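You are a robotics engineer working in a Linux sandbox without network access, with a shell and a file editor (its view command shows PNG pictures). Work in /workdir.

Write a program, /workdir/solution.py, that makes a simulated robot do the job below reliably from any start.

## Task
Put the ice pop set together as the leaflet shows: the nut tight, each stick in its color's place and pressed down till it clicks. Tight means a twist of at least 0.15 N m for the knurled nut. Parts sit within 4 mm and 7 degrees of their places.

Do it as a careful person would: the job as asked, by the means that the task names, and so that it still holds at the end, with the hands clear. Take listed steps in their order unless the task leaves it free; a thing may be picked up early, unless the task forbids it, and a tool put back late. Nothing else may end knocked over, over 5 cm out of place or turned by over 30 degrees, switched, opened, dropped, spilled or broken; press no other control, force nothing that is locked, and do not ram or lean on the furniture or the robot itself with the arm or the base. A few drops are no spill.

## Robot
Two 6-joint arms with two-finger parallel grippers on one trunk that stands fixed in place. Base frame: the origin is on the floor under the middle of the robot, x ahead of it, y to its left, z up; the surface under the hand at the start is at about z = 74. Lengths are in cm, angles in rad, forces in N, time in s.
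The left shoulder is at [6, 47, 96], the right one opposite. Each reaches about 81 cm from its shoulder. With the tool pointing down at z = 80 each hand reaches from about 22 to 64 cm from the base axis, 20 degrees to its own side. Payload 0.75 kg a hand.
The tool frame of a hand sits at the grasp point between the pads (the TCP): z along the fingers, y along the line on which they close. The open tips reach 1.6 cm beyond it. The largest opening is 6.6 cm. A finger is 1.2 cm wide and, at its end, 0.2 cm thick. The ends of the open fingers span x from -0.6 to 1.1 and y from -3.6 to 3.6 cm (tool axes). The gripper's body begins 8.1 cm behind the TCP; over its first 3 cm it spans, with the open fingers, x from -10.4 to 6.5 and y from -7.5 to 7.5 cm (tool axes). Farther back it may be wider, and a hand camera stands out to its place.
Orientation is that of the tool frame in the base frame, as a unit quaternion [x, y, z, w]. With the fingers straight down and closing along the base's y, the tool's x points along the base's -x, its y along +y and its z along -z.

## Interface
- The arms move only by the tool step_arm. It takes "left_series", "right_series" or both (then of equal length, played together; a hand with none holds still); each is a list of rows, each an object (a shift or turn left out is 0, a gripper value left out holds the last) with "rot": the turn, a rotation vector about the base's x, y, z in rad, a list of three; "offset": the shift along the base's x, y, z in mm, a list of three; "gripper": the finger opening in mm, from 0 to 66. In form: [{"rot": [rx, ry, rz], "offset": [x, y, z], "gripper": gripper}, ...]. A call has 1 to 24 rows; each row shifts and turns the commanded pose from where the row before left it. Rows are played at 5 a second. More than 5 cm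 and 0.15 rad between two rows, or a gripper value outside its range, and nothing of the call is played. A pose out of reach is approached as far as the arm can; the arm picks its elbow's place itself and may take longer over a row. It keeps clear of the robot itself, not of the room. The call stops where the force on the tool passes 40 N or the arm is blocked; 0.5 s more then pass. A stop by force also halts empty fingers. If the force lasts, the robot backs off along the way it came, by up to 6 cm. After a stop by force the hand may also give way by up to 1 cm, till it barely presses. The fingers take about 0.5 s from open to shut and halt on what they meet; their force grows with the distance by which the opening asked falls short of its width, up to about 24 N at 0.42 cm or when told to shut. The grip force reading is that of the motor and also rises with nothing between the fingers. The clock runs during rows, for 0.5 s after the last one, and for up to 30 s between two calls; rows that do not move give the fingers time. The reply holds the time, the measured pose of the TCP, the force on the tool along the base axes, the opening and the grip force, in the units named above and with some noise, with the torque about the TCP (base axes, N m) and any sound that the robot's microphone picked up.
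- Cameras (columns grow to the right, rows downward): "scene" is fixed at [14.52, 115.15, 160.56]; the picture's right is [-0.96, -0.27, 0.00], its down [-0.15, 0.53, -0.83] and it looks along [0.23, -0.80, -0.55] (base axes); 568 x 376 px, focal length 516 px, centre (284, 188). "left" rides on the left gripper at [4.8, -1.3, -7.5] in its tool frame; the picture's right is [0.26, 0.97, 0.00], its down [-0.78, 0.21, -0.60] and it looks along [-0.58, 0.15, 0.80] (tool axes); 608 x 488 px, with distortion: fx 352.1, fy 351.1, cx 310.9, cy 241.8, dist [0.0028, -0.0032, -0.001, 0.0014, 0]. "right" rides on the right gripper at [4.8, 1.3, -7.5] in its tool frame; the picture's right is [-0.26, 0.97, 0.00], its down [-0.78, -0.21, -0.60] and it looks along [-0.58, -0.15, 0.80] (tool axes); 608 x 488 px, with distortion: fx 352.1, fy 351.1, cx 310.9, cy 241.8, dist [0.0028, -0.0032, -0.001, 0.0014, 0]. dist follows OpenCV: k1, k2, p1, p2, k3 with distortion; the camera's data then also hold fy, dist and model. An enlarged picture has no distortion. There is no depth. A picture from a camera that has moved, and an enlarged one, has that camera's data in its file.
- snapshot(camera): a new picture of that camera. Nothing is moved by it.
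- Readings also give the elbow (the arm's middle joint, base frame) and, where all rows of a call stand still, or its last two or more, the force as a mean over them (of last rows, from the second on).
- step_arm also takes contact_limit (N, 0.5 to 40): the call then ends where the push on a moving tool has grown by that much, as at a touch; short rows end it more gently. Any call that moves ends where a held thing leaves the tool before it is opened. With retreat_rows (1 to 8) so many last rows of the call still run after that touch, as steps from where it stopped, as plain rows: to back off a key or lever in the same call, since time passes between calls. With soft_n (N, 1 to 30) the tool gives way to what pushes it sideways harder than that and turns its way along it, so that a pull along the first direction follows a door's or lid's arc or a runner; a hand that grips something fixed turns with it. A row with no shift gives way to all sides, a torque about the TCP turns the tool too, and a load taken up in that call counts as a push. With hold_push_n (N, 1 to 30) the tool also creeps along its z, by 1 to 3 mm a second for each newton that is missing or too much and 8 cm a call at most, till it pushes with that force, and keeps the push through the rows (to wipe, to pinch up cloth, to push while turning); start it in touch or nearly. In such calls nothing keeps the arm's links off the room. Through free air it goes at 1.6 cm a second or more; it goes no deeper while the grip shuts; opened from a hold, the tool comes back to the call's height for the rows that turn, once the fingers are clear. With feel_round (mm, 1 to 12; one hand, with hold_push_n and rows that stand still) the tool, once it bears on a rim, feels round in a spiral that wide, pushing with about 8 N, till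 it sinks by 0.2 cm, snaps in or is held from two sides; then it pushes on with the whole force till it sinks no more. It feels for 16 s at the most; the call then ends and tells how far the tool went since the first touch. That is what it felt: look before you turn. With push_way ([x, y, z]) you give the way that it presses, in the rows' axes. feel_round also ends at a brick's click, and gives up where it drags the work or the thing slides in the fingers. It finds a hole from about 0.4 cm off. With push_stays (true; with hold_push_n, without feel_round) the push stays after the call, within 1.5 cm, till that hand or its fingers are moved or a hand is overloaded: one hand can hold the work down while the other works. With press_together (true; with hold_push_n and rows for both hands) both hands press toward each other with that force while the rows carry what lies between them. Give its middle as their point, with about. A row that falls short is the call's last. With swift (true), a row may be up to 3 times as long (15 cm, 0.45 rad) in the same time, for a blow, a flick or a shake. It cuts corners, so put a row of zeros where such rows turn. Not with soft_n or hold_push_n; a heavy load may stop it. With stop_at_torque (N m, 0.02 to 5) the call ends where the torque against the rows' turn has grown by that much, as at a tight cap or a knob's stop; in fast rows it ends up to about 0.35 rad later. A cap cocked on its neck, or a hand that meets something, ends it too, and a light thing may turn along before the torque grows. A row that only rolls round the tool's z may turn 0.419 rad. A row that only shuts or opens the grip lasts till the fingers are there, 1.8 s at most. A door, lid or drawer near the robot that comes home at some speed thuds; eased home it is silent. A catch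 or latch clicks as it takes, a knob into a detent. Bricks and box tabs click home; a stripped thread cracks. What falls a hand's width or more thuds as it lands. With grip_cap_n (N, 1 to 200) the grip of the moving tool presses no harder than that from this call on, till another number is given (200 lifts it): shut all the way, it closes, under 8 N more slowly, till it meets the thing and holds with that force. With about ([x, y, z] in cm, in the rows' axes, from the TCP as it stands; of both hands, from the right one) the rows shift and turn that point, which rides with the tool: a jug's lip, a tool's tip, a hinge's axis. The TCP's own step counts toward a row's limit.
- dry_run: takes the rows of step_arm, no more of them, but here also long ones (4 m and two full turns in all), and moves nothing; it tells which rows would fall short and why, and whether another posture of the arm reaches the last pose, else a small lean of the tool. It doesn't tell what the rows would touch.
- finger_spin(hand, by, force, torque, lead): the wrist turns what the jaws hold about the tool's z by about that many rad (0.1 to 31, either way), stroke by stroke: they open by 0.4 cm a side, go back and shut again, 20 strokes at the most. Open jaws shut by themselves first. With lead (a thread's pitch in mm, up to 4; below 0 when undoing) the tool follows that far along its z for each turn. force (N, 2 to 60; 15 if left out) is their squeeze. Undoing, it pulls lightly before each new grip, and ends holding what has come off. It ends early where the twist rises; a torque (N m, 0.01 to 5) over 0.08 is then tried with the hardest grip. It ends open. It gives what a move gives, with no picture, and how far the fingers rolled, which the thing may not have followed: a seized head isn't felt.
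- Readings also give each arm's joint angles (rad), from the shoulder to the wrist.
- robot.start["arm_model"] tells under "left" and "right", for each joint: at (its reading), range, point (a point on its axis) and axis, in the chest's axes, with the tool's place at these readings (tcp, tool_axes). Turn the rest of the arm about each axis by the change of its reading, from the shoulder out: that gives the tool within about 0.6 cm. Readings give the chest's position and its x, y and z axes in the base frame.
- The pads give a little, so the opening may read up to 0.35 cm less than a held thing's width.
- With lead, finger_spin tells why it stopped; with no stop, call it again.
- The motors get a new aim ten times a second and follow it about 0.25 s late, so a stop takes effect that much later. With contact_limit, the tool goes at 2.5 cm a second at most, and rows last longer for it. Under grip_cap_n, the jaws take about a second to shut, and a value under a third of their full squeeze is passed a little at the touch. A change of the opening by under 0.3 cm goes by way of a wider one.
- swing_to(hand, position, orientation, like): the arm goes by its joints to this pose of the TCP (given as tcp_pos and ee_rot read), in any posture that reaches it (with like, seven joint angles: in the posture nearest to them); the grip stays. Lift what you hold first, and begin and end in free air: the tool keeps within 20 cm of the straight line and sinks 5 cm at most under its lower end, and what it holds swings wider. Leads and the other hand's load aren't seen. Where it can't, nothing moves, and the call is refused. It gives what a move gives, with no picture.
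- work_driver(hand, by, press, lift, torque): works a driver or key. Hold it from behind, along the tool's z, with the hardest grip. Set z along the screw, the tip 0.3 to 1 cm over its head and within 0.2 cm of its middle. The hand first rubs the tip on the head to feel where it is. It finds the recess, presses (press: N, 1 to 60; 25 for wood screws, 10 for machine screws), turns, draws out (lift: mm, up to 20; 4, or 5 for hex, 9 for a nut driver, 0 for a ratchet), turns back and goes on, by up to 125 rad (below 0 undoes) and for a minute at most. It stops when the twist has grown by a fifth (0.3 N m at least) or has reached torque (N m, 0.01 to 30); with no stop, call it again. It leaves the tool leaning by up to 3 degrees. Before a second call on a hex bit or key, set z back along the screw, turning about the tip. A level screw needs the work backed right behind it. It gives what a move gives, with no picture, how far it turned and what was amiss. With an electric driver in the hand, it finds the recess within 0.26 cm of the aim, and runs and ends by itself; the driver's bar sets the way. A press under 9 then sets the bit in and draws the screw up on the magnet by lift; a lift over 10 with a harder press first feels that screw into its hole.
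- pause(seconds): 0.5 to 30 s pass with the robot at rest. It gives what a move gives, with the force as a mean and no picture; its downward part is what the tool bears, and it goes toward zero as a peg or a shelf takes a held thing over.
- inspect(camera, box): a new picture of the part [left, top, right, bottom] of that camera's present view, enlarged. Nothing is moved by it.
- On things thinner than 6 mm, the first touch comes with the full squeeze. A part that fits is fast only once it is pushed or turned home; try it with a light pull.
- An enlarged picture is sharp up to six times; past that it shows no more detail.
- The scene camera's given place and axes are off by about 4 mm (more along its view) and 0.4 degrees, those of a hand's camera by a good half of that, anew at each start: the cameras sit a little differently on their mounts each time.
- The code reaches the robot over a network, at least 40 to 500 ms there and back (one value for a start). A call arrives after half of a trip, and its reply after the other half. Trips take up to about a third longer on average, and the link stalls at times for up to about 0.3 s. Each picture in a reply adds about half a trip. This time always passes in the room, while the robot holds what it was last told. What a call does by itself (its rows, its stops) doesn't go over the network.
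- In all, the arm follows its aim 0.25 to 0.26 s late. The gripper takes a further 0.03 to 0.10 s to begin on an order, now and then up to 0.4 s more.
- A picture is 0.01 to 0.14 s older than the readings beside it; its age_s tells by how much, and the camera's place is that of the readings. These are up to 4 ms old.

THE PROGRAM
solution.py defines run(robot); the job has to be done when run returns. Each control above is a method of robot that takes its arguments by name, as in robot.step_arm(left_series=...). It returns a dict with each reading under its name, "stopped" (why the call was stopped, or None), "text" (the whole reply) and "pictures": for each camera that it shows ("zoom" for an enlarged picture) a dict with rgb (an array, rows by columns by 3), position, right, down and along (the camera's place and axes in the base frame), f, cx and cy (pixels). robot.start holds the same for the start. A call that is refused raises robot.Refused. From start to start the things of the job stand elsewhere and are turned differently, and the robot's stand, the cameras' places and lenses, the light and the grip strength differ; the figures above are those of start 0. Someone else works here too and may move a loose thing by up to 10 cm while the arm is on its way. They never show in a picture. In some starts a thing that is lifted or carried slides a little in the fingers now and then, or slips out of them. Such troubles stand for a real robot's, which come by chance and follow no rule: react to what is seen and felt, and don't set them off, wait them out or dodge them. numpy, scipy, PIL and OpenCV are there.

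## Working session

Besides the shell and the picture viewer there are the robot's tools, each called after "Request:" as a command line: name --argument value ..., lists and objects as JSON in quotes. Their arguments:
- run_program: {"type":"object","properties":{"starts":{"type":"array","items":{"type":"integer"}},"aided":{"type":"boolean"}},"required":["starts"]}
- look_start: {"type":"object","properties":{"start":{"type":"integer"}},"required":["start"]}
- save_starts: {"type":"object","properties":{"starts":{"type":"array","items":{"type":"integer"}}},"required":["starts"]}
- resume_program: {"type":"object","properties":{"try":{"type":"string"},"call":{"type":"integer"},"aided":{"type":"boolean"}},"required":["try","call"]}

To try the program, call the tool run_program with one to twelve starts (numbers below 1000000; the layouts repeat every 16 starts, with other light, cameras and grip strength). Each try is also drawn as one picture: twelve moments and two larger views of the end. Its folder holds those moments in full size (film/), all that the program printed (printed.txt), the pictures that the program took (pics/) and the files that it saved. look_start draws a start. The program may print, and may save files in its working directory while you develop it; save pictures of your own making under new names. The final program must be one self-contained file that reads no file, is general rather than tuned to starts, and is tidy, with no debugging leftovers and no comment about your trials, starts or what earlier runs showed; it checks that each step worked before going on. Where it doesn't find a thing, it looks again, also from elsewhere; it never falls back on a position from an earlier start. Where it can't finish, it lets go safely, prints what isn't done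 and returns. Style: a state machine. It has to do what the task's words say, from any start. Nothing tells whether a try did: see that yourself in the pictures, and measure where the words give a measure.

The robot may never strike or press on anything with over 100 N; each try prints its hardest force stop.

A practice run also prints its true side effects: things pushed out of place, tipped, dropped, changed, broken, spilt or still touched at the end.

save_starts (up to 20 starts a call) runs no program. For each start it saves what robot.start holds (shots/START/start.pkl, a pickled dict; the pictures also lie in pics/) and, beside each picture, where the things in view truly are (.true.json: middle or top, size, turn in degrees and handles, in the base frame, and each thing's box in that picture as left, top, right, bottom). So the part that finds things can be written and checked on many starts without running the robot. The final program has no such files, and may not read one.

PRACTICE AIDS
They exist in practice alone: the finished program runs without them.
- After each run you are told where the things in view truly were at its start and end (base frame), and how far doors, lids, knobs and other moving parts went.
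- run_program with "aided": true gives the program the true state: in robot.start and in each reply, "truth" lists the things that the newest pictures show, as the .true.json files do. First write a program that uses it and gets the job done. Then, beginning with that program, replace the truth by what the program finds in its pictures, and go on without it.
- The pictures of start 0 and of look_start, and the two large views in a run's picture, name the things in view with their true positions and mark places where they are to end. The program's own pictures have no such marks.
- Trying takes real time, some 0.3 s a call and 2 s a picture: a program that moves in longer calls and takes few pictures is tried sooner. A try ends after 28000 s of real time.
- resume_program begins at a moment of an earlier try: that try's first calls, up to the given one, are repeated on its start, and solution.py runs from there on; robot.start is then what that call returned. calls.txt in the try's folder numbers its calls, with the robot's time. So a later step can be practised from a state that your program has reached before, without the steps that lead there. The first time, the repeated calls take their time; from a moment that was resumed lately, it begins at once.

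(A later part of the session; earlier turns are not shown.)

```bash
cd /workdir; cat src/l_hands.py
```

```text
# ---------------------------------------------------------------- handling things

def parking(arm):
    return around_shoulder(arm, .55, 32, 28, 0., -.2)


class Hands:
    """Carries out what the planner has chosen, and checks each move by sight and touch."""

    def __init__(self, rig, room):
        self.rig, self.room = rig, room

    @staticmethod
    def bulk(arm):
        """Points on the hand and on its load, in the tool frame."""
        points = hand_points(WIDEST)[0]
        return np.vstack([points, apply(arm.in_hand, arm.held.shape.cloud)]) if arm.held else points

    def raised(self, arm, T, floor):
        """A pose with the hand and its load above a level; it is drawn toward the shoulder if it has to be."""
        inward = arm.link.shoulder + unit((T[:3, 3] - arm.link.shoulder) * [1, 1, 0]) * 40 - T[:3, 3]
        upright = unit(np.cross(T[:3, 2], -EZ)) * tilt_of(T)
        for pull, right in sorted(itertools.product(np.linspace(0, 1, 11), repeat=2), key=lambda s: s[0] + 2 * s[1]):
            goal = moved(T, np.r_[upright * right, inward * [pull, pull, 0]])
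            goal = shift(z=max(floor - apply(goal, self.bulk(arm))[:, 2].min(), 0)) @ goal
            if arm.reaches(goal):
                break
        return goal

    def travel(self, arm, goal, opening=None):
        """Goes to a pose over the top of the things on the way."""
        start = arm.tool
        line = np.linspace(start[:2, 3], goal[:2, 3], 20)
        floor = 2.5 + max([TABLE + 9] + [apply(thing.pose, thing.shape.cloud)[:, 2].max() for thing in self.room.but(arm.held)
                                         if norm(line - thing.middle[:2], axis=1).min() < 20])
        for extra in range(0, 10, 2):
            up, over = (self.raised(arm, T, floor + extra) for T in (start, goal))
            postures = arm.path(arm.solve(up), arm.solve(over), 5.)
            if min(apply(arm.link.forward(q), self.bulk(arm))[:, 2].min() for q in postures) > floor - 1:
                break
        if not arm.aim_known:
            arm.move(up)
            arm.find_aim()
        arm.bias = np.zeros(6)
        arm.move(up, over, goal, pace=3. if arm.held else 4.5, opening=opening)

    def park(self, arm):
        if norm(arm.tool[:3, 3] - parking(arm)[:3, 3]) > 4:
            self.travel(arm, parking(arm), None if arm.held else WIDEST)

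    def make_room(self, arm, point):
        """Parks the other arm if it is anywhere near the way to a point."""
        other = self.rig.right if arm is self.rig.left else self.rig.left
        if norm(np.linspace(arm.tool[:2, 3], point[:2], 9) - other.tool[:2, 3], axis=1).min() < 36:
            self.park(other)

    def locate(self, thing, views, least=.4, reach=.8, turns=(0,)):
        """Corrects the place of a thing that rests where it was seen before."""
        for angle in turns:
            seen = fit(thing.at(thing.pose @ turn(EZ * angle)), views, reach, RESTING, self.room.but(thing))
            if seen.score >= least:
                break
        NOTE('locate', thing.name, thing.colour, seen.score, seen.in_view, delta(thing.pose, seen.pose) / [DEG, DEG, DEG, 1, 1, 1], keep=[seen]) #DEBUG
        if seen.score < least:
            raise Trouble(f'the {thing.name} is not where it was')
        thing.pose = seen.pose

    def inspect_load(self, arm, reach=.8):
        """Finds how the load sits in the fingers, and gives the view that showed it."""
        view, thing = arm.look(), arm.held
        loose = np.r_[np.array([.2, .2, .2] if thing.shape is NUT else [4, 12, 4]) * DEG, .4, .2, .4]
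        seen = fit(thing.at(view.tool @ arm.in_hand), [view], reach, loose, axes=view.tool[:3, :3])
        NOTE('load', thing.name, seen.score, seen.in_view, delta(arm.in_hand, inv(view.tool) @ seen.pose) / [DEG, DEG, DEG, 1, 1, 1], arm.opening, keep=[seen]) #DEBUG
        if seen.score < .25:
            raise Trouble(f'the {thing.name} is not in the fingers as it should be')
        arm.in_hand, thing.pose = inv(view.tool) @ seen.pose, seen.pose
        return view

    def close_on(self, arm, thing, grasp):
        """Goes in from the standoff and shuts the fingers."""
        goal = thing.pose @ grasp.tool
        arm.move(goal @ shift(z=-2.3), pace=2.)
        e1 = arm.settle(goal @ shift(z=-2.3), tolerance=.15)
        arm.move(goal, pace=1.)
        e2 = arm.settle(goal, tolerance=.15, tries=2)
        width = arm.grip(0)
        NOTE('grip', thing.name, grasp.part, grasp.width, width, e1[3:], e2[3:], delta(goal, arm.tool) / [DEG, DEG, DEG, 1, 1, 1]) #DEBUG
        if not -.45 < width - grasp.width < .3:
            arm.grip(grasp.opening)
            raise Trouble(f'the fingers missed the {thing.name}')
        arm.held, arm.in_hand, arm.taken_from = thing, inv(arm.tool) @ thing.pose, thing.pose
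        arm.in_hand[1, 3] = inv(grasp.tool)[1, 3]

    def seize(self, choice):
        arm, thing, grasp = choice.arm, choice.thing, choice.grasp
        NOTE('seize', thing.name, thing.colour, thing.middle, arm.side, grasp.part, grasp.width, 'tilt', tilt_of(thing.pose @ grasp.tool) / DEG, 'then', tilt_of((choice.place[0] if len(choice.place) == 2 else choice.place) @ grasp.tool) / DEG, 'cost', choice.cost, choice.way_out) #DEBUG
        self.make_room(arm, thing.middle)
        self.travel(arm, thing.pose @ grasp.tool @ shift(z=-STANDOFF), grasp.opening)
        self.locate(thing, [arm.look()])
        self.close_on(arm, thing, grasp)

    def pick(self, choice):
        self.seize(choice)
        choice.arm.move(pose(None, choice.way_out) @ choice.arm.tool, pace=1.5)
        self.inspect_load(choice.arm)

    def lower(self, arm, place, height, tolerance=.08, point=(0, 0, 0)):
        """Brings the load to a height over its place, with one of its points as exact as asked."""
        goal = shift(z=height) @ place @ inv(arm.in_hand)
        arm.move(goal, pace=1.5)
        error = arm.settle(goal, apply(arm.in_hand, point), tolerance)
        NOTE('lower', height, error / [DEG, DEG, DEG, 1, 1, 1]) #DEBUG

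    def height_over(self, arm, place):
        return (arm.tool @ arm.in_hand)[2, 3] - place[2, 3]

    def press_home(self, arm, place):
        """Presses the load down, ever harder and with a wiggle, and tells whether it snapped in."""
        snaps, circle = self.rig.snaps, np.diff(np.vstack([0 * EZ, disc(1, 0, n=8), EX, 0 * EZ]), axis=0)
        arm.move(shift(z=-.4) @ place @ inv(arm.in_hand), pace=.3)
        for radius, deeper in ((0, .3), (.2, .2), (.35, .2), (0, .5)):
            NOTE('press', self.rig.snaps > snaps, delta(place, arm.tool @ arm.in_hand) / [DEG, DEG, DEG, 1, 1, 1], arm.read('ft_force')) #DEBUG
            if self.rig.snaps > snaps:
                break
            arm.nudge([-EZ * deeper, *(circle * radius if radius else [])])
        arm.move(arm.tool, pace=1.)
        return self.rig.snaps > snaps

    def let_go(self, arm, spare=1.2):
        if arm.held:
            arm.held.pose, arm.held = arm.tool @ arm.in_hand, None
        arm.grip(min(arm.opening + spare, WIDEST))
        arm.move(arm.tool @ shift(z=-STANDOFF), pace=2.)

    def put_down(self, arm, place):
        thing = arm.held
        self.make_room(arm, place[:3, 3])
        self.travel(arm, shift(z=3) @ place @ inv(arm.in_hand))
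        self.lower(arm, place, .8, .2)
        arm.move(shift(z=-.15) @ place @ inv(arm.in_hand), pace=.5)
        NOTE('put', thing.name, place[:3, 3], self.height_over(arm, place)) #DEBUG
        self.let_go(arm, 2.)
        thing.pose = place
        self.find_again(arm, thing)

    def find_again(self, arm, thing):
        """Looks from several sides how a thing has come to lie."""
        views = [arm.look()] + self.look_around(arm, thing.middle, 2)
        seen = fit(thing, views, 1.6, FREE, self.room.but(thing))
        NOTE('again', thing.name, seen.score, delta(thing.pose, seen.pose) / [DEG, DEG, DEG, 1, 1, 1], keep=[seen]) #DEBUG
        if seen.score < .42 or not can_rest(seen, self.room.but(thing)):
            raise Trouble(f'the {thing.name} did not stay where it was put')
        thing.pose = righted(seen.pose) if thing.shape in (NUT, STAND) else seen.pose

    def look_around(self, arm, point, count, height=18.):
        """Views of a point from different sides."""
        bearing, views = heading(point - arm.link.shoulder), []
        for spin in np.linspace(-1, 1, count) * (.3 + .45 * count) * (1 if arm.q[5] > 0 else -1):
            for lean in (0, .3, .6):
                T = downward(point * [1, 1, 0] + EZ * (TABLE + height), bearing + spin, lean, bearing)
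                T = pose(None, -rot(EZ * (bearing + spin)) @ EX * .45 * (T[2, 3] - point[2]) - rot(EZ * bearing) @ EX * lean * 12) @ T
                if arm.reaches(T) and self.room.hand_gap([T], WIDEST, self.room.but(arm.held)) > 1:
                    self.travel(arm, T, None if arm.held else WIDEST)
                    views.append(arm.look())
                    break
        return views

    def pass_over(self, place, taking):
        """The left hand takes the right hand's stick by its handle."""
        left, right = self.rig.arms
        stick = right.held
        self.make_room(right, place[:3, 3])
        self.travel(right, place @ inv(right.in_hand))
        own = self.inspect_load(right, .5)
        self.travel(left, stick.pose @ taking.tool @ shift(z=-STANDOFF - 1), taking.opening)
        seen = fit(stick, [left.look(), own], 1.2)
        NOTE('meet', seen.score, delta(stick.pose, seen.pose) / [DEG, DEG, DEG, 1, 1, 1], keep=[seen]) #DEBUG
        if seen.score < .35:
            raise Trouble('the left hand does not see the stick')
        stick.pose = seen.pose
        self.close_on(left, stick, taking)
        self.let_go(right, 2.)
        self.inspect_load(left)
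```

```bash
cd /workdir; cat src/m_job.py; cat t13.py
```

```text
# ---------------------------------------------------------------- the state machine

State = enum.Enum('State', 'CALIBRATE SURVEY STAND FRAME NUT SCREW TIGHTEN MOLDS STICKS CHECK RECOVER LEAVE DONE')
LEAFLET = ('blue', 'purple', 'pink', 'pink', 'purple', 'blue')
STROKE, SNUG, TIGHT, FIRM_TWIST, WRIST_FRICTION = 5.4, .1, .15, .35, .1
PATIENCE = 4
EASY_SPAN, LIFTING_SPAN = 38., 65.


def cheapest(choices):
    return min(choices, key=lambda choice: choice.cost, default=NO_CHOICE)


def sits(thing, seat, slack=.4):
    """Whether a thing is in this seat, either way round."""
    off = inv(seat) @ thing.pose
    return norm(off[:3, 3]) < slack and off[2, 2] > .98 and (abs(off[0, 0]) > .98 or thing.shape is NUT)


class Job:
    """Each state is a method that does one step and gives the next state."""

    def __init__(self, robot):
        self.rig = Rig(robot)
        self.left, self.right = self.rig.arms
        self.room = self.planner = self.hands = None
        self.tight, self.clicked, self.troubles = False, set(), collections.Counter()

    def run(self, state=State.CALIBRATE):
        while state is not State.DONE:
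            CHECKPOINT(self, state) #DEBUG
            try:
                state = getattr(self, state.name.lower())()
            except (Trouble, self.rig.robot.Refused) as trouble:
                print(f'{state.name}: {trouble}')
                NOTE('TROUBLE', trouble) #DEBUG
                self.troubles[state] += 1
                state = State.RECOVER

    # ------------------------------------------------ what is where

    def all(self, shape):
        return [thing for thing in self.room.things if thing.shape is shape]

    def the(self, shape):
        if not self.all(shape):
            raise Trouble('a part has not been found')
        return self.all(shape)[0]

    def seat(self, shape, slot=None):
        height = {FRAME: 0, NUT: FRAME_THICK, MOLD: FRAME_THICK - FLANGE_Z, STICK: FRAME_THICK - FLANGE_Z + MOLD_TOP}
        return self.the(STAND).pose @ shift(*((0, 0) if slot is None else SLOTS[slot]), POST_TOP + height[shape])

    def seated(self, shape, slot=None, slack=.4):
        return next((thing for thing in self.all(shape) if sits(thing, self.seat(shape, slot), slack)
                     and thing.colour in (None, LEAFLET[slot or 0])), None)

    def assembled(self):
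        parts = [self.the(STAND), self.seated(FRAME), self.seated(NUT, slack=1.5)]
        parts += [self.seated(shape, slot, .9) for shape in (MOLD, STICK) for slot in range(6)]
        return [part for part in parts if part and part is not self.left.held]

    def loose(self, shape):
        return [thing for thing in self.all(shape) if thing not in self.assembled()]

    def locate_set(self, views):
        """Corrects the place of the stand and of all that is on it."""
        parts = self.assembled()
        leader = self.seated(FRAME) or self.the(STAND)
        before = leader.pose
        self.hands.locate(leader, views, turns=[0] + [sign * k * 5 * DEG for k in range(1, 19) for sign in (-1, 1)])
        for part in parts:
            if part is not leader:
                part.pose = leader.pose @ inv(before) @ part.pose

    def shift_aside(self, things, arm):
        """Lays one of these things where an arm can take it better; if none can be taken, one that is in the way."""
        neighbours = [other for shape in (MOLD, STICK, NUT) for other in self.loose(shape)
                      if other not in things and any(norm(other.middle - thing.middle) < 11 for thing in things)]
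        for group in (things, neighbours):
            choice = cheapest(self.planner.take(thing, self.rig.arms, self.planner.onto_table(
                thing, self.wish_for(thing, things if group is neighbours else [])), limit=30.) for thing in group)
            if choice.thing:
                self.hands.pick(choice)
                self.hands.put_down(choice.arm, choice.place)
                return
        raise Trouble(f'no way to take the {things[0].name}' if things else 'a part has not been found')

    def wish_for(self, thing, shunned):
        """The cost of leaving a thing at some points: it should be handy for the arm that takes it next."""
        arm = self.right if thing.shape is STICK else self.left

        def wish(points):
            crowding = sum(np.maximum(14 - norm((points - other.middle)[:, :2], axis=1), 0) for other in shunned)
            return ((np.maximum(span(arm, points) - 48, 0) / 4) ** 2 + crowding
                    + .01 * norm((points - thing.middle)[:, :2], axis=1))
        return wish

    # ------------------------------------------------ states

    def survey_views(self):
        views = []
        for arm in self.rig.arms:
            for T in survey_poses(arm) + [around_shoulder(arm, -.6, 45, 28, .2, .2)]:
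                arm.move(T, pace=4.8)
                views.append(arm.look())
            arm.move(parking(arm))
        return views

    def calibrate(self):
        for arm in self.rig.arms:
            arm.find_aim()
            arm.move(parking(arm), opening=WIDEST)
        views = self.survey_views()
        calibration = Calibration(views, self.rig.arms)
        calibration.by_texture()
        finder = Finder(views)
        plates = finder.stand() + finder.frame()
        molds = finder.upright_molds(6)
        plates += [board for board in finder.boards() if board.shape is STICK_BOARD]
        for thing in plates + molds:
            x, y, z = thing.pose[:3, 3]
            thing.pose = level(x, y, z if thing in molds else TABLE + 1.95 * (thing.shape is FRAME), heading(thing.pose[:, 0]))
        calibration.by_shapes(plates + molds, [freedom(tilt=.03, height=.5 if t in molds else .01) for t in plates + molds])
        for view in views:
            view.mask_fingers()
        self.take_stock(views, [])
        return State.STAND

    def take_stock(self, views, expected):
        """Checks the things that were known, searches for all others and maps the table."""
        known = []
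        for thing in expected:
            seen = fit(thing, views_of(thing.middle, views, 10), .5, freedom(tilt=3, height=.3), [t for t in expected if t is not thing])
            NOTE('stock', thing.name, seen.score, seen.in_view) #DEBUG
            if seen.score > .42:
                thing.pose = seen.pose
                known.append(thing)
        finder = Finder(views, known)

        def lacking(shape, count=1, colour=None):
            return count - sum(thing.shape is shape and thing.colour == colour for thing in finder.known)

        if lacking(STAND):
            finder.stand()
        if lacking(FRAME):
            finder.frame()
        if lacking(MOLD, 6):
            finder.upright_molds(lacking(MOLD, 6))
        if lacking(MOLD_BOARD) or lacking(STICK_BOARD):
            finder.boards()
        Room(views, finder.known)
        for colour in set(LEAFLET):
            if lacking(STICK, 2, colour):
                finder.sticks(colour, lacking(STICK, 2, colour))
        if lacking(NUT):
            finder.nut()
        if lacking(MOLD, 6):
            finder.lying_molds(lacking(MOLD, 6))
        self.room = Room(views, finder.known)
        self.planner, self.hands = Planner(self.rig, self.room), Hands(self.rig, self.room)

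    def survey(self):
        self.take_stock(self.survey_views(), self.room.things)
        return State.STAND

    def stand(self):
        """Sets the stand where the left hand can work on it from straight above."""
        stand, arm = self.the(STAND), self.left
        if abs(span(arm, stand.middle) - EASY_SPAN) < 11 or self.seated(FRAME):
            return State.FRAME
        haul = self.planner.haul(stand, arm, LIFTING_SPAN - 2 * self.troubles[State.STAND])
        swept = np.vstack([apply(stand.pose, ring(11.5 + t, 6.2 + t, 1.6, 0)) + haul * t / 1.5 for t in (0, 1.5 * haul.any())])
        in_the_way = [thing for shape in (MOLD, STICK, NUT) for thing in self.all(shape)
                      if spatial.Delaunay(swept[:, :2]).find_simplex(apply(thing.pose, shape.cloud)[:, :2]).max() >= 0]
        if in_the_way:
            self.shift_aside(in_the_way, None)
            return State.STAND
        choice = self.planner.take(stand, [arm], self.planner.onto_table(
            stand, lambda points: ((span(arm, points) - EASY_SPAN) / 5) ** 2), limit=20.)
        if not choice.thing:
            raise Trouble('no way to take the stand')
        self.hands.seize(choice)
        NOTE('haul', haul, span(arm, stand.middle)) #DEBUG
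        if haul.any():
            arm.move(pose(None, haul + EZ * .5) @ arm.tool, pace=1.)
        arm.move(shift(z=4) @ arm.tool, pace=1.)
        self.hands.inspect_load(arm)
        self.hands.put_down(arm, choice.place)
        stand.pose = level(*stand.pose[:3, 3], heading(stand.pose[:, 0]))
        return State.STAND

    def frame(self):
        frame, arm = self.the(FRAME), self.left
        if self.seated(FRAME):
            return State.NUT
        choice = self.planner.take(frame, [arm], self.planner.into(frame, [self.seat(FRAME)], 5), ['middle'], 15.)
        if not choice.thing:
            self.shift_aside([frame], arm)
            return State.FRAME
        way_round = inv(self.seat(FRAME)) @ choice.place
        views = []
        for back in (7., 0.):
            self.hands.travel(arm, shift(z=5) @ choice.place @ choice.grasp.tool @ shift(x=back), WIDEST)
            views.append(arm.look())
        self.locate_set(views)
        self.hands.pick(choice)
        place = self.seat(FRAME) @ way_round
        self.hands.travel(arm, shift(z=4) @ place @ inv(arm.in_hand))
        self.hands.inspect_load(arm, .5)
        self.hands.lower(arm, place, STUD_TOP - POST_TOP + .5)
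        arm.move(shift(z=-.3) @ place @ inv(arm.in_hand), pace=.4)
        NOTE('frame down', delta(place, arm.tool @ arm.in_hand) / [DEG, DEG, DEG, 1, 1, 1]) #DEBUG
        if self.hands.height_over(arm, place) > .5:
            raise Trouble('the frame did not go over the pins')
        self.hands.let_go(arm)
        frame.pose = place
        self.locate_set([arm.look()])
        return State.FRAME

    def over_stud(self, wrist):
        """The nut's seat, turned so that the left hand holds the nut there with its last joint at this angle."""
        seat = self.seat(NUT)
        return seat @ turn(EZ * (self.left.solve(seat @ BY_TOP.tool)[5] - wrist))

    def nut(self):
        nut, arm = self.the(NUT), self.left
        if self.seated(NUT, slack=1.5):
            return State.MOLDS if self.tight else State.SCREW
        nut.pose = righted(nut.pose)
        choice = self.planner.take(nut, [arm], lambda *_: (0, self.seat(NUT)), ['top'])
        if not choice.thing:
            self.shift_aside([nut], arm)
            return State.NUT
        self.hands.pick(choice)
        arm.in_hand = arm.in_hand @ choice.grasp.tool @ inv(BY_TOP.tool)
        self.hands.travel(arm, shift(z=5) @ self.over_stud(-STROKE / 2) @ inv(arm.in_hand))
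        self.locate_set([self.hands.inspect_load(arm, .5)])
        place = self.over_stud(-STROKE / 2)
        self.hands.lower(arm, place, 1.6)
        arm.move(shift(z=THREAD - .4) @ place @ inv(arm.in_hand), pace=.3)
        NOTE('nut down', delta(place, arm.tool @ arm.in_hand) / [DEG, DEG, DEG, 1, 1, 1], arm.read('ft_force')) #DEBUG
        arm.roll(STROKE, stop_at_torque=SNUG)
        NOTE('nut started', (arm.tool @ arm.in_hand - place)[:3, 3], arm.read('ft_force'), arm.twist) #DEBUG
        self.hands.let_go(arm)
        nut.pose = shift(z=THREAD) @ place
        return State.SCREW

    def take_nut(self, wrist):
        """Takes the nut on its stud, with the last joint at this angle."""
        arm = self.left
        if norm(arm.tool[:3, 3] - self.the(NUT).middle) > 2:
            self.hands.travel(arm, self.over_stud(wrist) @ BY_TOP.tool @ shift(z=-3), BY_TOP.opening)
        self.locate_set([arm.look()])
        goal = self.over_stud(wrist) @ BY_TOP.tool
        if norm(delta(goal, arm.tool)[3:]) > .5:
            arm.move(goal, pace=1.)
        e = arm.settle(goal, tolerance=.1)
        NOTE('take nut', e[3:]) #DEBUG
        if abs(arm.grip(0) - BY_TOP.width) > .3:
            raise Trouble('the nut is not on its stud')

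    def screw(self):
        """Runs the nut down stroke by stroke; a light push keeps the stand from turning along."""
        arm = self.left
        for _ in range(12):
            self.take_nut(-STROKE / 2)
            arm.nudge([-EZ * .4] * 2)
            free = arm.roll(STROKE, stop_at_torque=SNUG)
            NOTE('stroke', free, arm.q[5], (arm.tool - self.seat(NUT))[:3, 3], arm.read('ft_force'), arm.twist) #DEBUG
            if not free:
                self.hands.let_go(arm)
                return State.TIGHTEN
            arm.nudge([EZ * .8])
            arm.grip(BY_TOP.opening)
            arm.roll(-STROKE)
        raise Trouble('the nut does not run down')

    def tighten(self):
        arm, nut = self.left, self.the(NUT)
        views = [arm.look()]
        self.locate_set(views)
        seen = max((fit(nut.at(shift(z=z) @ self.seat(NUT)), views, .3, freedom(.1, 1, .02, .3)) for z in (0, .4, .8)),
                   key=lambda thing: thing.score)
        NOTE('nut height', seen.score, delta(self.seat(NUT), seen.pose)[3:], keep=[seen]) #DEBUG
        if seen.score < .3:
            raise Trouble('the nut is not on its stud')
        nut.pose, twists = seen.pose, [0]
        if not self.seated(NUT, slack=.3):
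            return State.SCREW
        self.take_nut(-1.)
        arm.nudge([-EZ * .4] * 3)
        while len(twists) < 40 and np.mean(twists[-2:]) < FIRM_TWIST:
            arm.roll(.03 if twists[-1] > TIGHT else .07)
            twists.append(arm.twist)
        NOTE('tighten', np.array(twists), arm.read('ft_force')) #DEBUG
        arm.roll(-.03)
        arm.nudge([EZ * 1.2])
        self.hands.let_go(arm)
        self.tight = np.mean(sorted(twists)[-3:]) > TIGHT + WRIST_FRICTION
        return State.MOLDS if self.tight else State.SCREW

    def molds(self):
        arm, free = self.left, [slot for slot in range(6) if not self.seated(MOLD, slot)]
        if not free:
            return State.STICKS
        seats, choice = [self.seat(MOLD, slot) for slot in free], NO_CHOICE
        for mold in self.loose(MOLD):
            choice = cheapest([choice, self.planner.take(mold, [arm], self.planner.into(mold, seats, 10), ['neck'], min(choice.cost, 9.))])
        if not choice.thing:
            self.shift_aside(self.loose(MOLD), arm)
            return State.MOLDS
        mold, on_stand = choice.thing, inv(self.the(STAND).pose) @ choice.place
        self.hands.pick(choice)
        self.hands.travel(arm, shift(z=10) @ choice.place @ inv(arm.in_hand))
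        self.locate_set([self.hands.inspect_load(arm, .5)])
        place = self.the(STAND).pose @ on_stand
        self.hands.lower(arm, place, 7., .2)
        self.hands.lower(arm, place, 2., .1, EZ * FLANGE_Z)
        arm.move(shift(z=-.1) @ place @ inv(arm.in_hand), pace=.7)
        NOTE('mold down', delta(place, arm.tool @ arm.in_hand) / [DEG, DEG, DEG, 1, 1, 1]) #DEBUG
        if self.hands.height_over(arm, place) > .8:
            raise Trouble('the mold did not go into its slot')
        self.hands.let_go(arm, 1.)
        mold.pose = place
        self.hands.locate(mold, [arm.look()], reach=.4)
        return State.MOLDS

    def sticks(self):
        arm, choice = self.left, NO_CHOICE
        if len(self.clicked) == len(SLOTS):
            return State.CHECK
        waiting = [slot for slot in range(6) if slot not in self.clicked]
        for slot in waiting:
            if self.seated(STICK, slot, .9):
                return self.press_again(slot)

        def into_mold(stick):
            return self.planner.into(stick, [self.seat(STICK, slot) for slot in waiting if LEAFLET[slot] == stick.colour], 7)

        for stick in self.loose(STICK):
            for hand, sequel, parts in ((arm, into_mold(stick), ['handle']), (self.right, self.planner.hand_over, None)):
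                choice = cheapest([choice, self.planner.take(stick, [hand], sequel, parts, min(choice.cost, 9.))])
        if not choice.thing:
            self.shift_aside(self.loose(STICK), self.right)
            return State.STICKS
        stick, place = choice.thing, choice.place
        self.hands.pick(choice)
        if choice.arm is not arm:
            self.hands.pass_over(*choice.place)
            _, place = into_mold(stick)(arm, BY_HANDLE._replace(tool=inv(arm.in_hand)), np.inf)
            if place is None:
                raise Trouble('the mold is out of reach')
        slot = next(slot for slot in waiting if sits(stick.at(place), self.seat(STICK, slot)))
        on_stand = inv(self.the(STAND).pose) @ place
        self.hands.travel(arm, shift(z=7) @ place @ inv(arm.in_hand))
        self.locate_set([self.hands.inspect_load(arm)])
        self.hands.lower(arm, self.the(STAND).pose @ on_stand, 6., .2, EZ * BLADE_END)
        for _ in range(3):
            place = self.the(STAND).pose @ on_stand
            self.hands.lower(arm, place, 1., .07)
            if self.hands.press_home(arm, place):
                self.hands.let_go(arm)
                stick.pose = place
                self.clicked.add(slot)
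                return State.STICKS
            arm.move(shift(z=2.5) @ arm.tool, pace=1.)
            self.locate_set([self.hands.inspect_load(arm)])
        raise Trouble('the stick did not click')

    def press_again(self, slot):
        """Presses home a stick that stands loose in its mold."""
        stick = self.seated(STICK, slot, .9)
        choice = self.planner.take(stick, [self.left], self.planner.into(stick, [stick.pose], 0), ['handle'])
        if not choice.thing:
            raise Trouble('no way to take the stick')
        self.hands.seize(choice)
        if not self.hands.press_home(self.left, min(both_ways(self.seat(STICK, slot)), key=lambda T: norm(delta(T, stick.pose)))):
            raise Trouble('the stick did not click')
        self.hands.let_go(self.left)
        self.clicked.add(slot)
        return State.STICKS

    def check(self):
        views = self.hands.look_around(self.left, self.the(NUT).middle, 4, 21.)
        self.locate_set(views)
        for part in self.assembled(): #DEBUG
            seen = fit(part, views, .4, freedom(3, 3, .3, .3), self.room.but(part)) #DEBUG
            NOTE('check', part.name, seen.score, seen.in_view, delta(part.pose, seen.pose) / [DEG, DEG, DEG, 1, 1, 1]) #DEBUG
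        self.hands.park(self.left); self.hands.park(self.right); self.survey() #DEBUG
        return State.LEAVE

    def recover(self):
        """Empties and parks both hands, so that the table can be looked over anew."""
        if sum(self.troubles.values()) > PATIENCE + 4:
            return State.DONE
        for arm in self.rig.arms:
            thing = arm.held
            if thing and arm.opening > .12 and thing is not (self.right.held if arm is self.left else None):
                grasp = Grasp(inv(arm.in_hand), arm.opening, min(arm.opening + 1.2, WIDEST), 0, None)
                _, place = self.planner.onto_table(thing, self.wish_for(thing, []))(arm, grasp, np.inf)
                self.hands.put_down(arm, arm.taken_from if place is None else place)
            elif arm.tool[2, 3] < TABLE + 20:
                self.hands.let_go(arm, .6)
            arm.held = None
            self.hands.park(arm)
        return State.SURVEY if sum(self.troubles.values()) <= PATIENCE else State.LEAVE

    def leave(self):
        for arm in self.rig.arms:
            self.hands.park(arm)
        return State.DONE


def run(robot):
    Job(robot).run()
# offline run of the state machine on a perfect kinematic robot; perception is stubbed out
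from off import *
import off
class Mock:
    class Refused(Exception): pass
    def __init__(s,start): s.start=start
def mock_job(run):
    L=load(run); J=Job(Mock(L[0][2])); g=J.rig; del L
    e,_=pickle.load(open(f'v/cal_{run}.pkl','rb'))
    for a,x in zip(g.arms,e): a.adopt(x)
    R=Room.__new__(Room); R.__dict__.update(pickle.load(open(f'v/room_{run}.pkl','rb'))); R.things=things(run)
    J.room=R; J.planner=Planner(g,R); J.hands=H=Hands(g,R); J.calls=0
    def setq(a,q):
        j=np.zeros(7); j[JOINTS]=(q-a.errors[:6])*a.link.signs; g.reply[a.side+'_joint angles']=j
    for a in g.arms:
        setq(a,a.link.inverse(parking(a)))
        def move(*poses,pace=4.,opening=None,a=a,**k):
            worst=9
            for q in a.route(poses,min(pace,2)):
                T=a.link.forward(q)
                if pace>2.5:
                    held=[x.held for x in g.arms]
                    worst=min(worst,R.hand_gap([T],opening or a.opening,R.but(*held)))
                    if a.held and T[2,3]>TABLE+12: worst=min(worst,R.gap(apply(T@a.in_hand,a.held.shape.cloud),0,R.but(*held)))
                    o=g.left if a is g.right else g.right
                    d=spatial.distance.cdist(apply(T,hand_points(round(a.opening,1))[0]),apply(o.tool,H.bulk(o) if 0 else hand_points(round(o.opening,1))[0])).min()
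                    if d<2.5: print('      HANDS NEAR %.1f'%d)
            if worst<0: print('      near miss %.1f'%worst,a.side,a.held and a.held.name,T[:3,3])
            setq(a,q); J.calls+=1
            if opening is not None: g.reply[a.side+'_gripper_width']=opening
            return {'text':'click twist','stopped':None}
        a.move=move; a.settle=lambda *x,**k: np.zeros(6); a.look=lambda: None
        def grip(o,a=a): g.reply[a.side+'_gripper_width']=o or J.width; return a.opening
        a.grip=grip
    co=H.close_on
    def close_on(a,t,gr): J.width=gr.width; co(a,t,gr)
    H.close_on=close_on
    g.call=lambda *a,**k: {'text':'click twist','stopped':None}
    H.locate=lambda *a,**k: None
    def il(a,*x): a.held.pose=a.tool@a.in_hand
    H.inspect_load=il
    def f(t,*a,**k): t=t.at(t.pose); t.score=1; return t
    off.fit=f
    J.screw=lambda: (setattr(J,'tight',True),setattr(J.the(NUT),'pose',J.seat(NUT)),State.MOLDS)[2]; J.check=lambda: (print('   ok'),State.DONE)[1]; J.recover=lambda: State.DONE; H.press_home=lambda *a: True
    n=[0]
    def cp(*a):
        n[0]+=1
        if n[0]>34: raise SystemError
    off.CHECKPOINT=cp
    return J
def note(*a,keep=None):
    if a[0] in('seize','put','haul','TROUBLE'): print('  %.0fs'%(time.process_time()-t0),*[('%.1f'%x if isinstance(x,float) else np.round(x,1) if isinstance(x,np.ndarray) else x) for x in a if x is not None])
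off.NOTE=note
if __name__=='__main__':
  for s in map(int,sys.argv[1:]):
    print('start',s); J=mock_job(f'01{int(s>7)}_start{s}'); t0=time.process_time(); 
    try: J.run(State.STAND)
    except SystemError: print('   LOOP')
```

```bash
cd /workdir; cat src/f_view.py src/g_fit.py src/h_calib.py
```

```text
# ---------------------------------------------------------------- cameras

TABLE, FINGER_TIP = 74., 1.6
FINGER = [[[(.5, 0., 1.6), (.5, .22, 1.6), (-.5, .22, 1.6), (-.5, 0., 1.6)],
           [(2.4, 1.08, -8.), (2.4, 4.6, -8.), (-3.7, 4.6, -8.), (-3.7, 1.08, -8.)]],
          [[(1.6, .65, -3.9), (2.55, .75, -4.7), (3., .9, -5.9), (2.9, 1., -7.2), (1.6, 1., -7.2)],
           [(1.6, 3.4, -3.9), (2.55, 3.7, -4.7), (3., 4.2, -5.9), (2.9, 4.6, -7.2), (1.6, 4.6, -7.2)]]]
# Ranges of the angle around gray in the plane of log(R/G) and log(B/G), in degrees.
HUES = {'pink': (4, 38), 'purple': (39, 80), 'blue': (100, 165), 'wood': (-85, -42)}


def finger_solids(opening):
    return [(np.array(solid) + [0, opening / 2, 0]) * [1, side, 1] for solid in FINGER for side in (1, -1)]


def downward(position, yaw=0., lean=0., toward=None):
    """A tool pose with the fingers down and the camera looking along yaw; it may lean toward a heading."""
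    tip = rot(rot(EZ * (yaw if toward is None else toward)) @ -EY * lean)
    return pose(tip @ rot(EZ * yaw) @ np.diag([-1., 1, -1]), position)


class View:
    """A picture without distortion; its pose follows the newest calibration of its camera."""

    def __init__(self, picture, arm):
        self.arm = arm
        self.posed, self.place = None, None
        self.f, self.centre = picture['f'], np.array([picture['cx'], picture['cy']])
        rgb = np.ascontiguousarray(picture['rgb'], np.uint8)
        if 'dist' in picture:
            lens, ideal = ([[self.f, 0, self.centre[0]], [0, fy, self.centre[1]], [0, 0, 1]]
                           for fy in (picture.get('fy', self.f), self.f))
            rgb = cv2.undistort(rgb, np.array(lens), np.array(picture['dist'], float), None, np.array(ideal))
        self.rgb, self.size = rgb, np.array(rgb.shape[1::-1])
        self.smooth = cv2.GaussianBlur(rgb.astype(np.float32), (0, 0), .8)
        u, _, vt = np.linalg.svd(np.array([picture['right'], picture['down'], picture['along']]).T)
        self.given = pose(u @ vt, picture['position'])
        self.clear = np.zeros(rgb.shape[:2], np.uint8)
        self.clear[3:-3, 3:-3] = 1
        self.cache = {}
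        self.motors, self.opening = arm.motors, arm.opening
        self.mount = inv(arm.nominal.forward(self.motors)) @ self.given
        self.mask_fingers()

    @property
    def pose(self):
        if self.posed is not self.arm.errors:
            self.posed, self.place = self.arm.errors, self.tool @ moved(self.mount, self.arm.errors[6:12])
        return self.place

    @property
    def tool(self):
        return self.arm.link.forward(self.motors + self.arm.errors[:6])

    def mask_fingers(self):
        covered = np.zeros_like(self.clear)
        for solid in finger_solids(self.opening):
            corners = apply(inv(moved(self.mount, self.arm.errors[6:12])), solid.reshape(-1, 3))
            cv2.fillConvexPoly(covered, cv2.convexHull(self.pixels(corners).astype(np.int32)), 1)
        self.clear[3:-3, 3:-3] = 1 - cv2.dilate(covered, np.ones((11, 11)))[3:-3, 3:-3]

    def pixels(self, local):
        return local[..., :2] / np.maximum(local[..., 2:], .2) * self.f + self.centre

    def project(self, points):
        return self.pixels(apply(inv(self.pose), points))

    def rays(self, pixels):
        """Unit rays in the camera's own axes."""
        rays = np.c_[(np.reshape(pixels, (-1, 2)) - self.centre) / self.f, np.ones(np.size(pixels) // 2)]
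        return rays / norm(rays, axis=1, keepdims=True)

    def on_level(self, pixels, z):
        C = self.pose
        rays = self.rays(pixels) @ C[:3, :3].T
        return C[:3, 3] + rays * (z - C[2, 3]) / np.minimum(rays[:, 2:], -1e-3)

    @staticmethod
    def sample(image, pixels, how=cv2.INTER_LINEAR):
        grid = np.clip(pixels, -1e4, 1e4).astype(np.float32)
        values = cv2.remap(image, grid.reshape(len(grid), -1, 2), None, how)
        return values.reshape(pixels.shape[:-1] + image.shape[2:])

    def sees(self, pixels):
        return self.sample(self.clear, pixels, cv2.INTER_NEAREST) > 0 if len(pixels) else np.zeros(0, bool)

    def chroma(self):
        log = np.log(self.smooth + 4)
        return log[..., [0, 2]] - log[..., [1]] - self.arm.gray.astype(np.float32)

    def tint(self, colour):
        """How much each pixel is of this colour, from 0 to 255."""
        if colour not in self.cache:
            chroma = self.chroma()
            vivid, hue = norm(chroma, axis=2), np.arctan2(chroma[..., 1], chroma[..., 0]) / DEG
            low, high = HUES[colour]
            share = np.clip((vivid - .15) / .3, 0, 1) * np.clip(np.minimum(hue - low, high - hue) / 8 + .5, 0, 1)
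            self.cache[colour] = (share * 255).astype(np.uint8)
        return self.cache[colour]


def around_shoulder(arm, bearing, distance, height, spin=0., lean=0., sway=0.):
    """A tool pose by its bearing (positive outward) and distance from the arm's shoulder."""
    s = np.sign(arm.link.shoulder[1])
    x, y, _ = arm.link.shoulder + rot(EZ * s * bearing) @ EX * distance
    return downward((x, y, TABLE + height), s * (bearing + spin), lean, s * (bearing + sway))


def survey_poses(arm):
    """Tool poses from which a hand sees its half of the table, from many sides."""
    return [around_shoulder(arm, *spot) for spot in (
        (.55, 32, 28, 0., -.2), (0., 28, 30, .2, -.25), (-.5, 32, 27, .1, -.25, .8), (-1., 42, 29, .7, -.25, .6),
        (-1.08, 50, 26, -.3, -.1), (-.75, 46, 29, -1.2, .3, 1.4), (-.25, 44, 27, -1.5, .3, 1.6),
        (.3, 44, 29, -1.5, .3, 1.5), (.15, 56, 27, -2.6, .45, .4), (-.35, 58, 28, -2.5, .5, .5),
        (-.75, 60, 26, -2.2, .55, .5), (-.95, 60, 27, -1., .5, .3), (-.85, 58, 28, 1.5, .5, -.5),
        (-.95, 58, 26, 2.6, .45, -.3), (-.55, 58, 28, 2.6, .5, -.3), (-.6, 44, 26, 1.6, .3, -1.5),
        (-.05, 46, 29, 1.5, .3, -1.4), (.45, 54, 27, 2.4, .45, -.5))]


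# ---------------------------------------------------------------- fitting shapes to pictures

class Thing:
    """A shape at a pose in the base frame."""

    def __init__(self, name, shape, T, colour=None):
        self.name, self.shape, self.pose, self.colour = name, shape, T, colour
        self.score = 0.

    def at(self, T):
        return Thing(self.name, self.shape, T, self.colour)

    @property
    def middle(self):
        return apply(self.pose, self.shape.middle)

    def hides(self, eye, points):
        rays = points - eye
        near = norm(np.cross(rays, self.middle - eye), axis=1) < self.shape.radius * norm(rays, axis=1)
        if near.any():
            back = inv(self.pose)
            near[near] = self.shape.hides(apply(back, eye), apply(back, points[near]))
        return near


class Edges:
    """The steps in a picture that lie across a thing's edges, within some reach of where they are expected."""

    def __init__(self, view, thing, reach, others):
        self.view = view
        shape, C = thing.shape, view.pose
        to_camera = inv(C) @ thing.pose
        index, _ = shape.seen_edges(inv(to_camera)[:3, 3], thing.colour is None)
        local = apply(to_camera, shape.point[index])
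        index = index[view.sees(view.pixels(local)) & (local[:, 2] > 1)]
        for other in others:
            index = index[~other.hides(C[:3, 3], apply(thing.pose, shape.point[index]) * .995 + C[:3, 3] * .005)]
        self.points = shape.point[index]
        if len(index) < 6:
            self.points = self.points[:0]
            return
        local = apply(to_camera, self.points)
        pixels = view.pixels(local)
        self.zoom = view.f / local[:, 2]

        def in_picture(directions):
            return (view.pixels(local + directions @ to_camera[:3, :3].T * .001) - pixels) / .001

        along = in_picture(shape.tangent[index])
        stretch = norm(along, axis=1) + 1e-9
        along /= stretch[:, None]
        self.normal = along[:, ::-1] * [1, -1]
        outward = (self.normal * in_picture(shape.face_a[index] + shape.face_b[index])).sum(1)
        self.normal[outward < 0] *= -1
        self.weight = shape.length[index] * np.minimum(stretch / self.zoom, 1)
        span = int(np.clip(reach * np.median(self.zoom), 4, 70))
        steps = np.arange(-span - 2, span + 3)
        line = pixels[:, None] + steps[:, None] * self.normal[:, None]
        a, b = (view.sample(view.smooth, line + side * along[:, None]) for side in (1, -1))
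        slope = norm((a + b)[:, 2:] - (a + b)[:, :-2], axis=2) / 4
        before, here, after = slope[:, :-2], slope[:, 1:-1], slope[:, 2:]
        clean = (np.maximum(here - norm(a - b, axis=2)[:, 2:-2] / 2, 0) / (3.5 if shape in (STICK, NUT) else 6)) ** 1.5
        strength = clean / (clean + 1) * ((here > before) & (here >= after) & view.sees(line[:, 2:-2]))
        if thing.colour:
            tint = view.sample(view.tint(thing.colour), line) / 255
            inner, outer = ndimage.maximum_filter1d(tint, 3)[:, :-4], ndimage.minimum_filter1d(tint, 5)[:, 4:]
            strength *= np.clip((inner - outer) / .4, 0, 1)
        offset = steps[2:-2] + np.clip((before - after) / (2 * (before + after - 2 * here) - 1e-6), -.5, .5)
        best = np.argsort(-strength, axis=1)[:, :5]
        self.strength = np.take_along_axis(strength, best, 1)
        self.found = np.take_along_axis(offset, best, 1) + (pixels * self.normal).sum(1, keepdims=True)

    def expected(self, to_camera):
        return (self.view.pixels(apply(to_camera, self.points)) * self.normal).sum(1)

    def match(self, T, slack):
        """For each edge point: the step nearby, how well it matches and the spread of its place in pixels."""
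        spread = np.hypot(slack * self.zoom, 1.)
        expected = self.expected(inv(self.view.pose) @ T)
        off = self.found - expected[:, None]
        likely = self.strength * np.exp(-.5 * (off / spread[:, None]) ** 2)
        return expected + (likely ** 2 * off).sum(1) / ((likely ** 2).sum(1) + 1e-9), likely.max(1), spread

    def equations(self, T, slack, pivot):
        """Normal equations for a turn about the pivot and a shift, along the base's axes."""
        found, likely, spread = self.match(T, slack)
        C = self.view.pose
        local = apply(inv(C) @ T, self.points)
        pull = np.c_[self.normal, -(self.normal * local[:, :2]).sum(1) / local[:, 2]] * self.zoom[:, None] @ C[:3, :3].T
        J = np.c_[np.cross(apply(T, self.points) - pivot, pull), pull]
        w = likely * self.weight / spread ** 2 * min(2., 60 / self.weight.sum())
        return J.T @ (J * w[:, None]), J.T @ (w * (found - self.expected(inv(C) @ T)))


def edges_of(thing, views, reach, others=()):
    return [e for e in (Edges(view, thing, reach, others) for view in views) if len(e.points)]


def freedom(tilt=20., yaw=20., level=3., height=3.):
    """How far a fit may stray from its first guess: in degrees and cm."""
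    return np.array([tilt * DEG, tilt * DEG, yaw * DEG, level, level, height])


FREE, RESTING = freedom(), freedom(tilt=.3, height=.06)


def fit(thing, views, reach, free=FREE, others=(), axes=np.eye(3)):
    """The thing moved to where its edges match the views best, with the share that matches as its score."""
    thing, anchor = thing.at(thing.pose), thing.pose @ pose(None, thing.shape.middle)
    both = np.kron(np.eye(2), axes)
    prior = both @ np.diag(free ** -2.) @ both.T
    while True:
        edges = edges_of(thing, views, reach, others)
        for slack in np.geomspace(reach / 2, reach / 5, 5):
            centred = thing.pose @ pose(None, thing.shape.middle)
            sums = [e.equations(thing.pose, slack, thing.middle) for e in edges]
            step = np.linalg.solve(prior + sum(H for H, _ in sums), prior @ delta(centred, anchor) + sum(b for _, b in sums))
            thing.pose = moved(centred, step) @ pose(None, -thing.shape.middle)
        if reach < .3:
            break
        reach = max(reach / 2, .25)
    rate(thing, edges)
    return thing


def rate(thing, edges):
    """Notes how much of the thing's edges is in view, in cm, and which share of them the pictures bear out."""
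    thing.in_view = sum(e.weight.sum() for e in edges)
    thing.score = sum(e.match(thing.pose, .07)[1] @ e.weight for e in edges) / (thing.in_view + 1.)
    return thing.score


def views_of(point, views, count):
    """The nearest views that have this point in sight."""
    seeing = [v for v in views if v.sees(v.project(point[None]))[0] and (point - v.pose[:3, 3]) @ v.pose[:3, 2] > 1]
    return sorted(seeing, key=lambda v: norm(v.pose[:3, 3] - point))[:count]


# ---------------------------------------------------------------- calibration

def features(view, cell=.11):
    """Spots of texture, described as seen from straight above: their rays and descriptors."""
    middle = view.on_level(view.centre, TABLE)[0, :2]
    middle = view.pose[:2, 3] + np.clip(middle - view.pose[:2, 3], -25, 25)
    steps = np.arange(-36, 36, cell)
    x, y = np.meshgrid(middle[0] + steps, middle[1] + steps)
    pixels = view.project(np.dstack([x, y, np.full(x.shape, TABLE + 1)]))
    flat = view.sample(cv2.cvtColor(view.rgb, cv2.COLOR_RGB2GRAY), pixels)
    sift = cv2.SIFT_create(900, contrastThreshold=.02)
    found = sift.detect(flat, cv2.erode(view.sees(pixels).astype(np.uint8), np.ones((9, 9))))
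    spots = [cv2.KeyPoint(*pt, size, 0, 0, octave) for pt, size, octave in sorted({(k.pt, k.size, k.octave) for k in found})
             if size < 16]
    if not spots:
        return np.zeros((0, 3)), np.zeros((0, 128), np.float32)
    spots, described = sift.compute(flat, spots)
    places = np.array([k.pt for k in spots]) * cell + middle + steps[0] - cell / 4
    rays = view.rays(view.project(np.c_[places, np.full(len(places), TABLE + 1)]))
    return rays, np.sqrt(described / (described.sum(1, keepdims=True) + 1e-6))


def meeting(origin_a, ray_a, origin_b, ray_b):
    """For pairs of rays: the angle by which they miss each other, and the height where they pass."""
    base = origin_b - origin_a
    across = np.cross(ray_a, ray_b)
    normal_a, normal_b = np.cross(base, ray_a), np.cross(base, ray_b)
    miss = (base * across).sum(-1) / np.sqrt((normal_a ** 2 + normal_b ** 2).sum(-1) + 1e-9)
    depth = (normal_b * across).sum(-1) / ((across ** 2).sum(-1) + 1e-9)
    return miss, origin_a[..., 2] + depth * ray_a[..., 2]


def robust_fit(residuals, x, spread, scales):
    """Gauss-Newton steps with a loss of shrinking scale that ignores outliers, and a Gaussian prior around zero."""
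    for scale in scales:
        r = residuals(x)
        J = np.array([(residuals(x + step) - r) for step in np.diag(spread * 1e-3)]).T * 1e3
        w = scale ** 2 / (scale ** 2 + r ** 2) ** 2
        x = x - spread * np.linalg.solve(J.T @ (J * w[:, None]) + np.eye(len(x)), J.T @ (w * r) + x / spread)
    return x


class Calibration:
    """Finds the joints' offsets and the cameras' seats from what several views share."""
    SPREAD = np.tile(np.r_[np.array([.6, .6, .6, 2, 2, 2, .2, .2, .2]) * DEG, .25, .25, .3,
                           np.array([.4, .4, .01]) * DEG, .25, .25, .25], 2)

    def __init__(self, views, arms):
        self.views, self.arms = views, arms
        rays, self.described = zip(*map(features, views))
        self.first = np.cumsum([0] + [len(r) for r in rays])
        self.owner, self.local = np.repeat(np.arange(len(views)), np.diff(self.first)), np.vstack(rays)
        self.x, self.used, self.track = np.zeros(36), None, None

    def adopt(self, x):
        self.x = x[:36]
        for arm, errors in zip(self.arms, self.x.reshape(2, 18)):
            arm.adopt(errors)

    def lines(self, index):
        poses = np.array([view.pose for view in self.views])[self.owner[index]]
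        return poses[:, :3, 3], np.einsum('nij,nj->ni', poses[:, :3, :3], self.local[index])

    def matches(self, gate):
        origin, ray = self.lines(np.arange(len(self.local)))
        pairs = []
        for i, j in itertools.combinations([k for k, d in enumerate(self.described) if len(d) > 3], 2):
            alike, i, j = self.described[i] @ self.described[j].T, self.first[i], self.first[j]
            a, b = np.nonzero(alike > .9)
            miss, z = meeting(origin[i], ray[a + i], origin[j], ray[b + j])
            near = (np.abs(miss) < gate) & (z > TABLE - 150 * gate) & (z < TABLE + 28)
            a, b = a[near], b[near]
            gated = np.full(alike.shape, .9, np.float32)
            gated[a, b] = alike[a, b]
            rival = np.maximum(np.partition(gated[a], -2, 1)[:, -2], np.partition(gated[:, b], -2, 0)[-2])
            sure = 1 - alike[a, b] < .6 * (1 - rival)
            pairs.append(np.c_[a[sure] + i, b[sure] + j])
        return np.vstack(pairs)

    def crossings(self):
        """Where the rays of each spot cross, and by how much each ray misses that point."""
        origin, ray = self.lines(self.used)
        across, count = np.eye(3) - ray[:, :, None] * ray[:, None], self.track.max() + 1
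        A, b = np.tile(np.eye(3) * 1e-9, (count, 1, 1)), np.zeros((count, 3, 1))
        np.add.at(A, self.track, across)
        np.add.at(b, self.track, across @ origin[:, :, None])
        points = np.linalg.solve(A, b)[..., 0]
        seen = points[self.track] - origin
        return points, seen / norm(seen, axis=1, keepdims=True) - ray

    def by_texture(self):
        def pair_misses(x):
            self.adopt(x)
            return meeting(*self.lines(pairs[:, 0]), *self.lines(pairs[:, 1]))[0]

        def track_misses(x):
            self.adopt(x)
            return self.crossings()[1].ravel()

        pairs = self.matches(.07)
        self.adopt(robust_fit(pair_misses, self.x, self.SPREAD, np.geomspace(.06, .003, 10)))
        pairs = self.matches(.005)
        self.used, ends = np.unique(pairs, return_inverse=True)
        graph = sparse.coo_matrix((np.ones(len(pairs)), ends.reshape(-1, 2).T), (len(self.used),) * 2)
        self.track = sparse.csgraph.connected_components(graph, directed=False)[1]
        self.adopt(robust_fit(track_misses, self.x, self.SPREAD, np.geomspace(.005, .002, 5)))

    def by_shapes(self, things, freedoms):
        """Refines it with things of known shape, each about the pose that it has to rest in."""
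        rest, spread = [thing.pose for thing in things], np.r_[self.SPREAD, np.ravel(freedoms)]

        def misses(x):
            self.adopt(x)
            for thing, T, step in zip(things, rest, x[36:].reshape(-1, 6)):
                thing.pose = moved(T, step)
            return np.concatenate([self.crossings()[1].ravel()] + [
                ((found - e.expected(inv(e.view.pose) @ thing.pose)) / e.view.f)[likely > .3][::3]
                for thing, e, (found, likely, _) in matched])

        x = np.r_[self.x, np.zeros(6 * len(things))]
        for reach in (.8, .5, .3, .3):
            matched = [(thing, e, e.match(thing.pose, reach / 2.5)) for thing in things for e in edges_of(
                thing, views_of(thing.middle, self.views, 20), reach, [t for t in things if t is not thing])]
            x = robust_fit(misses, x, spread, [reach / 60, reach / 100])
            misses(x)
```

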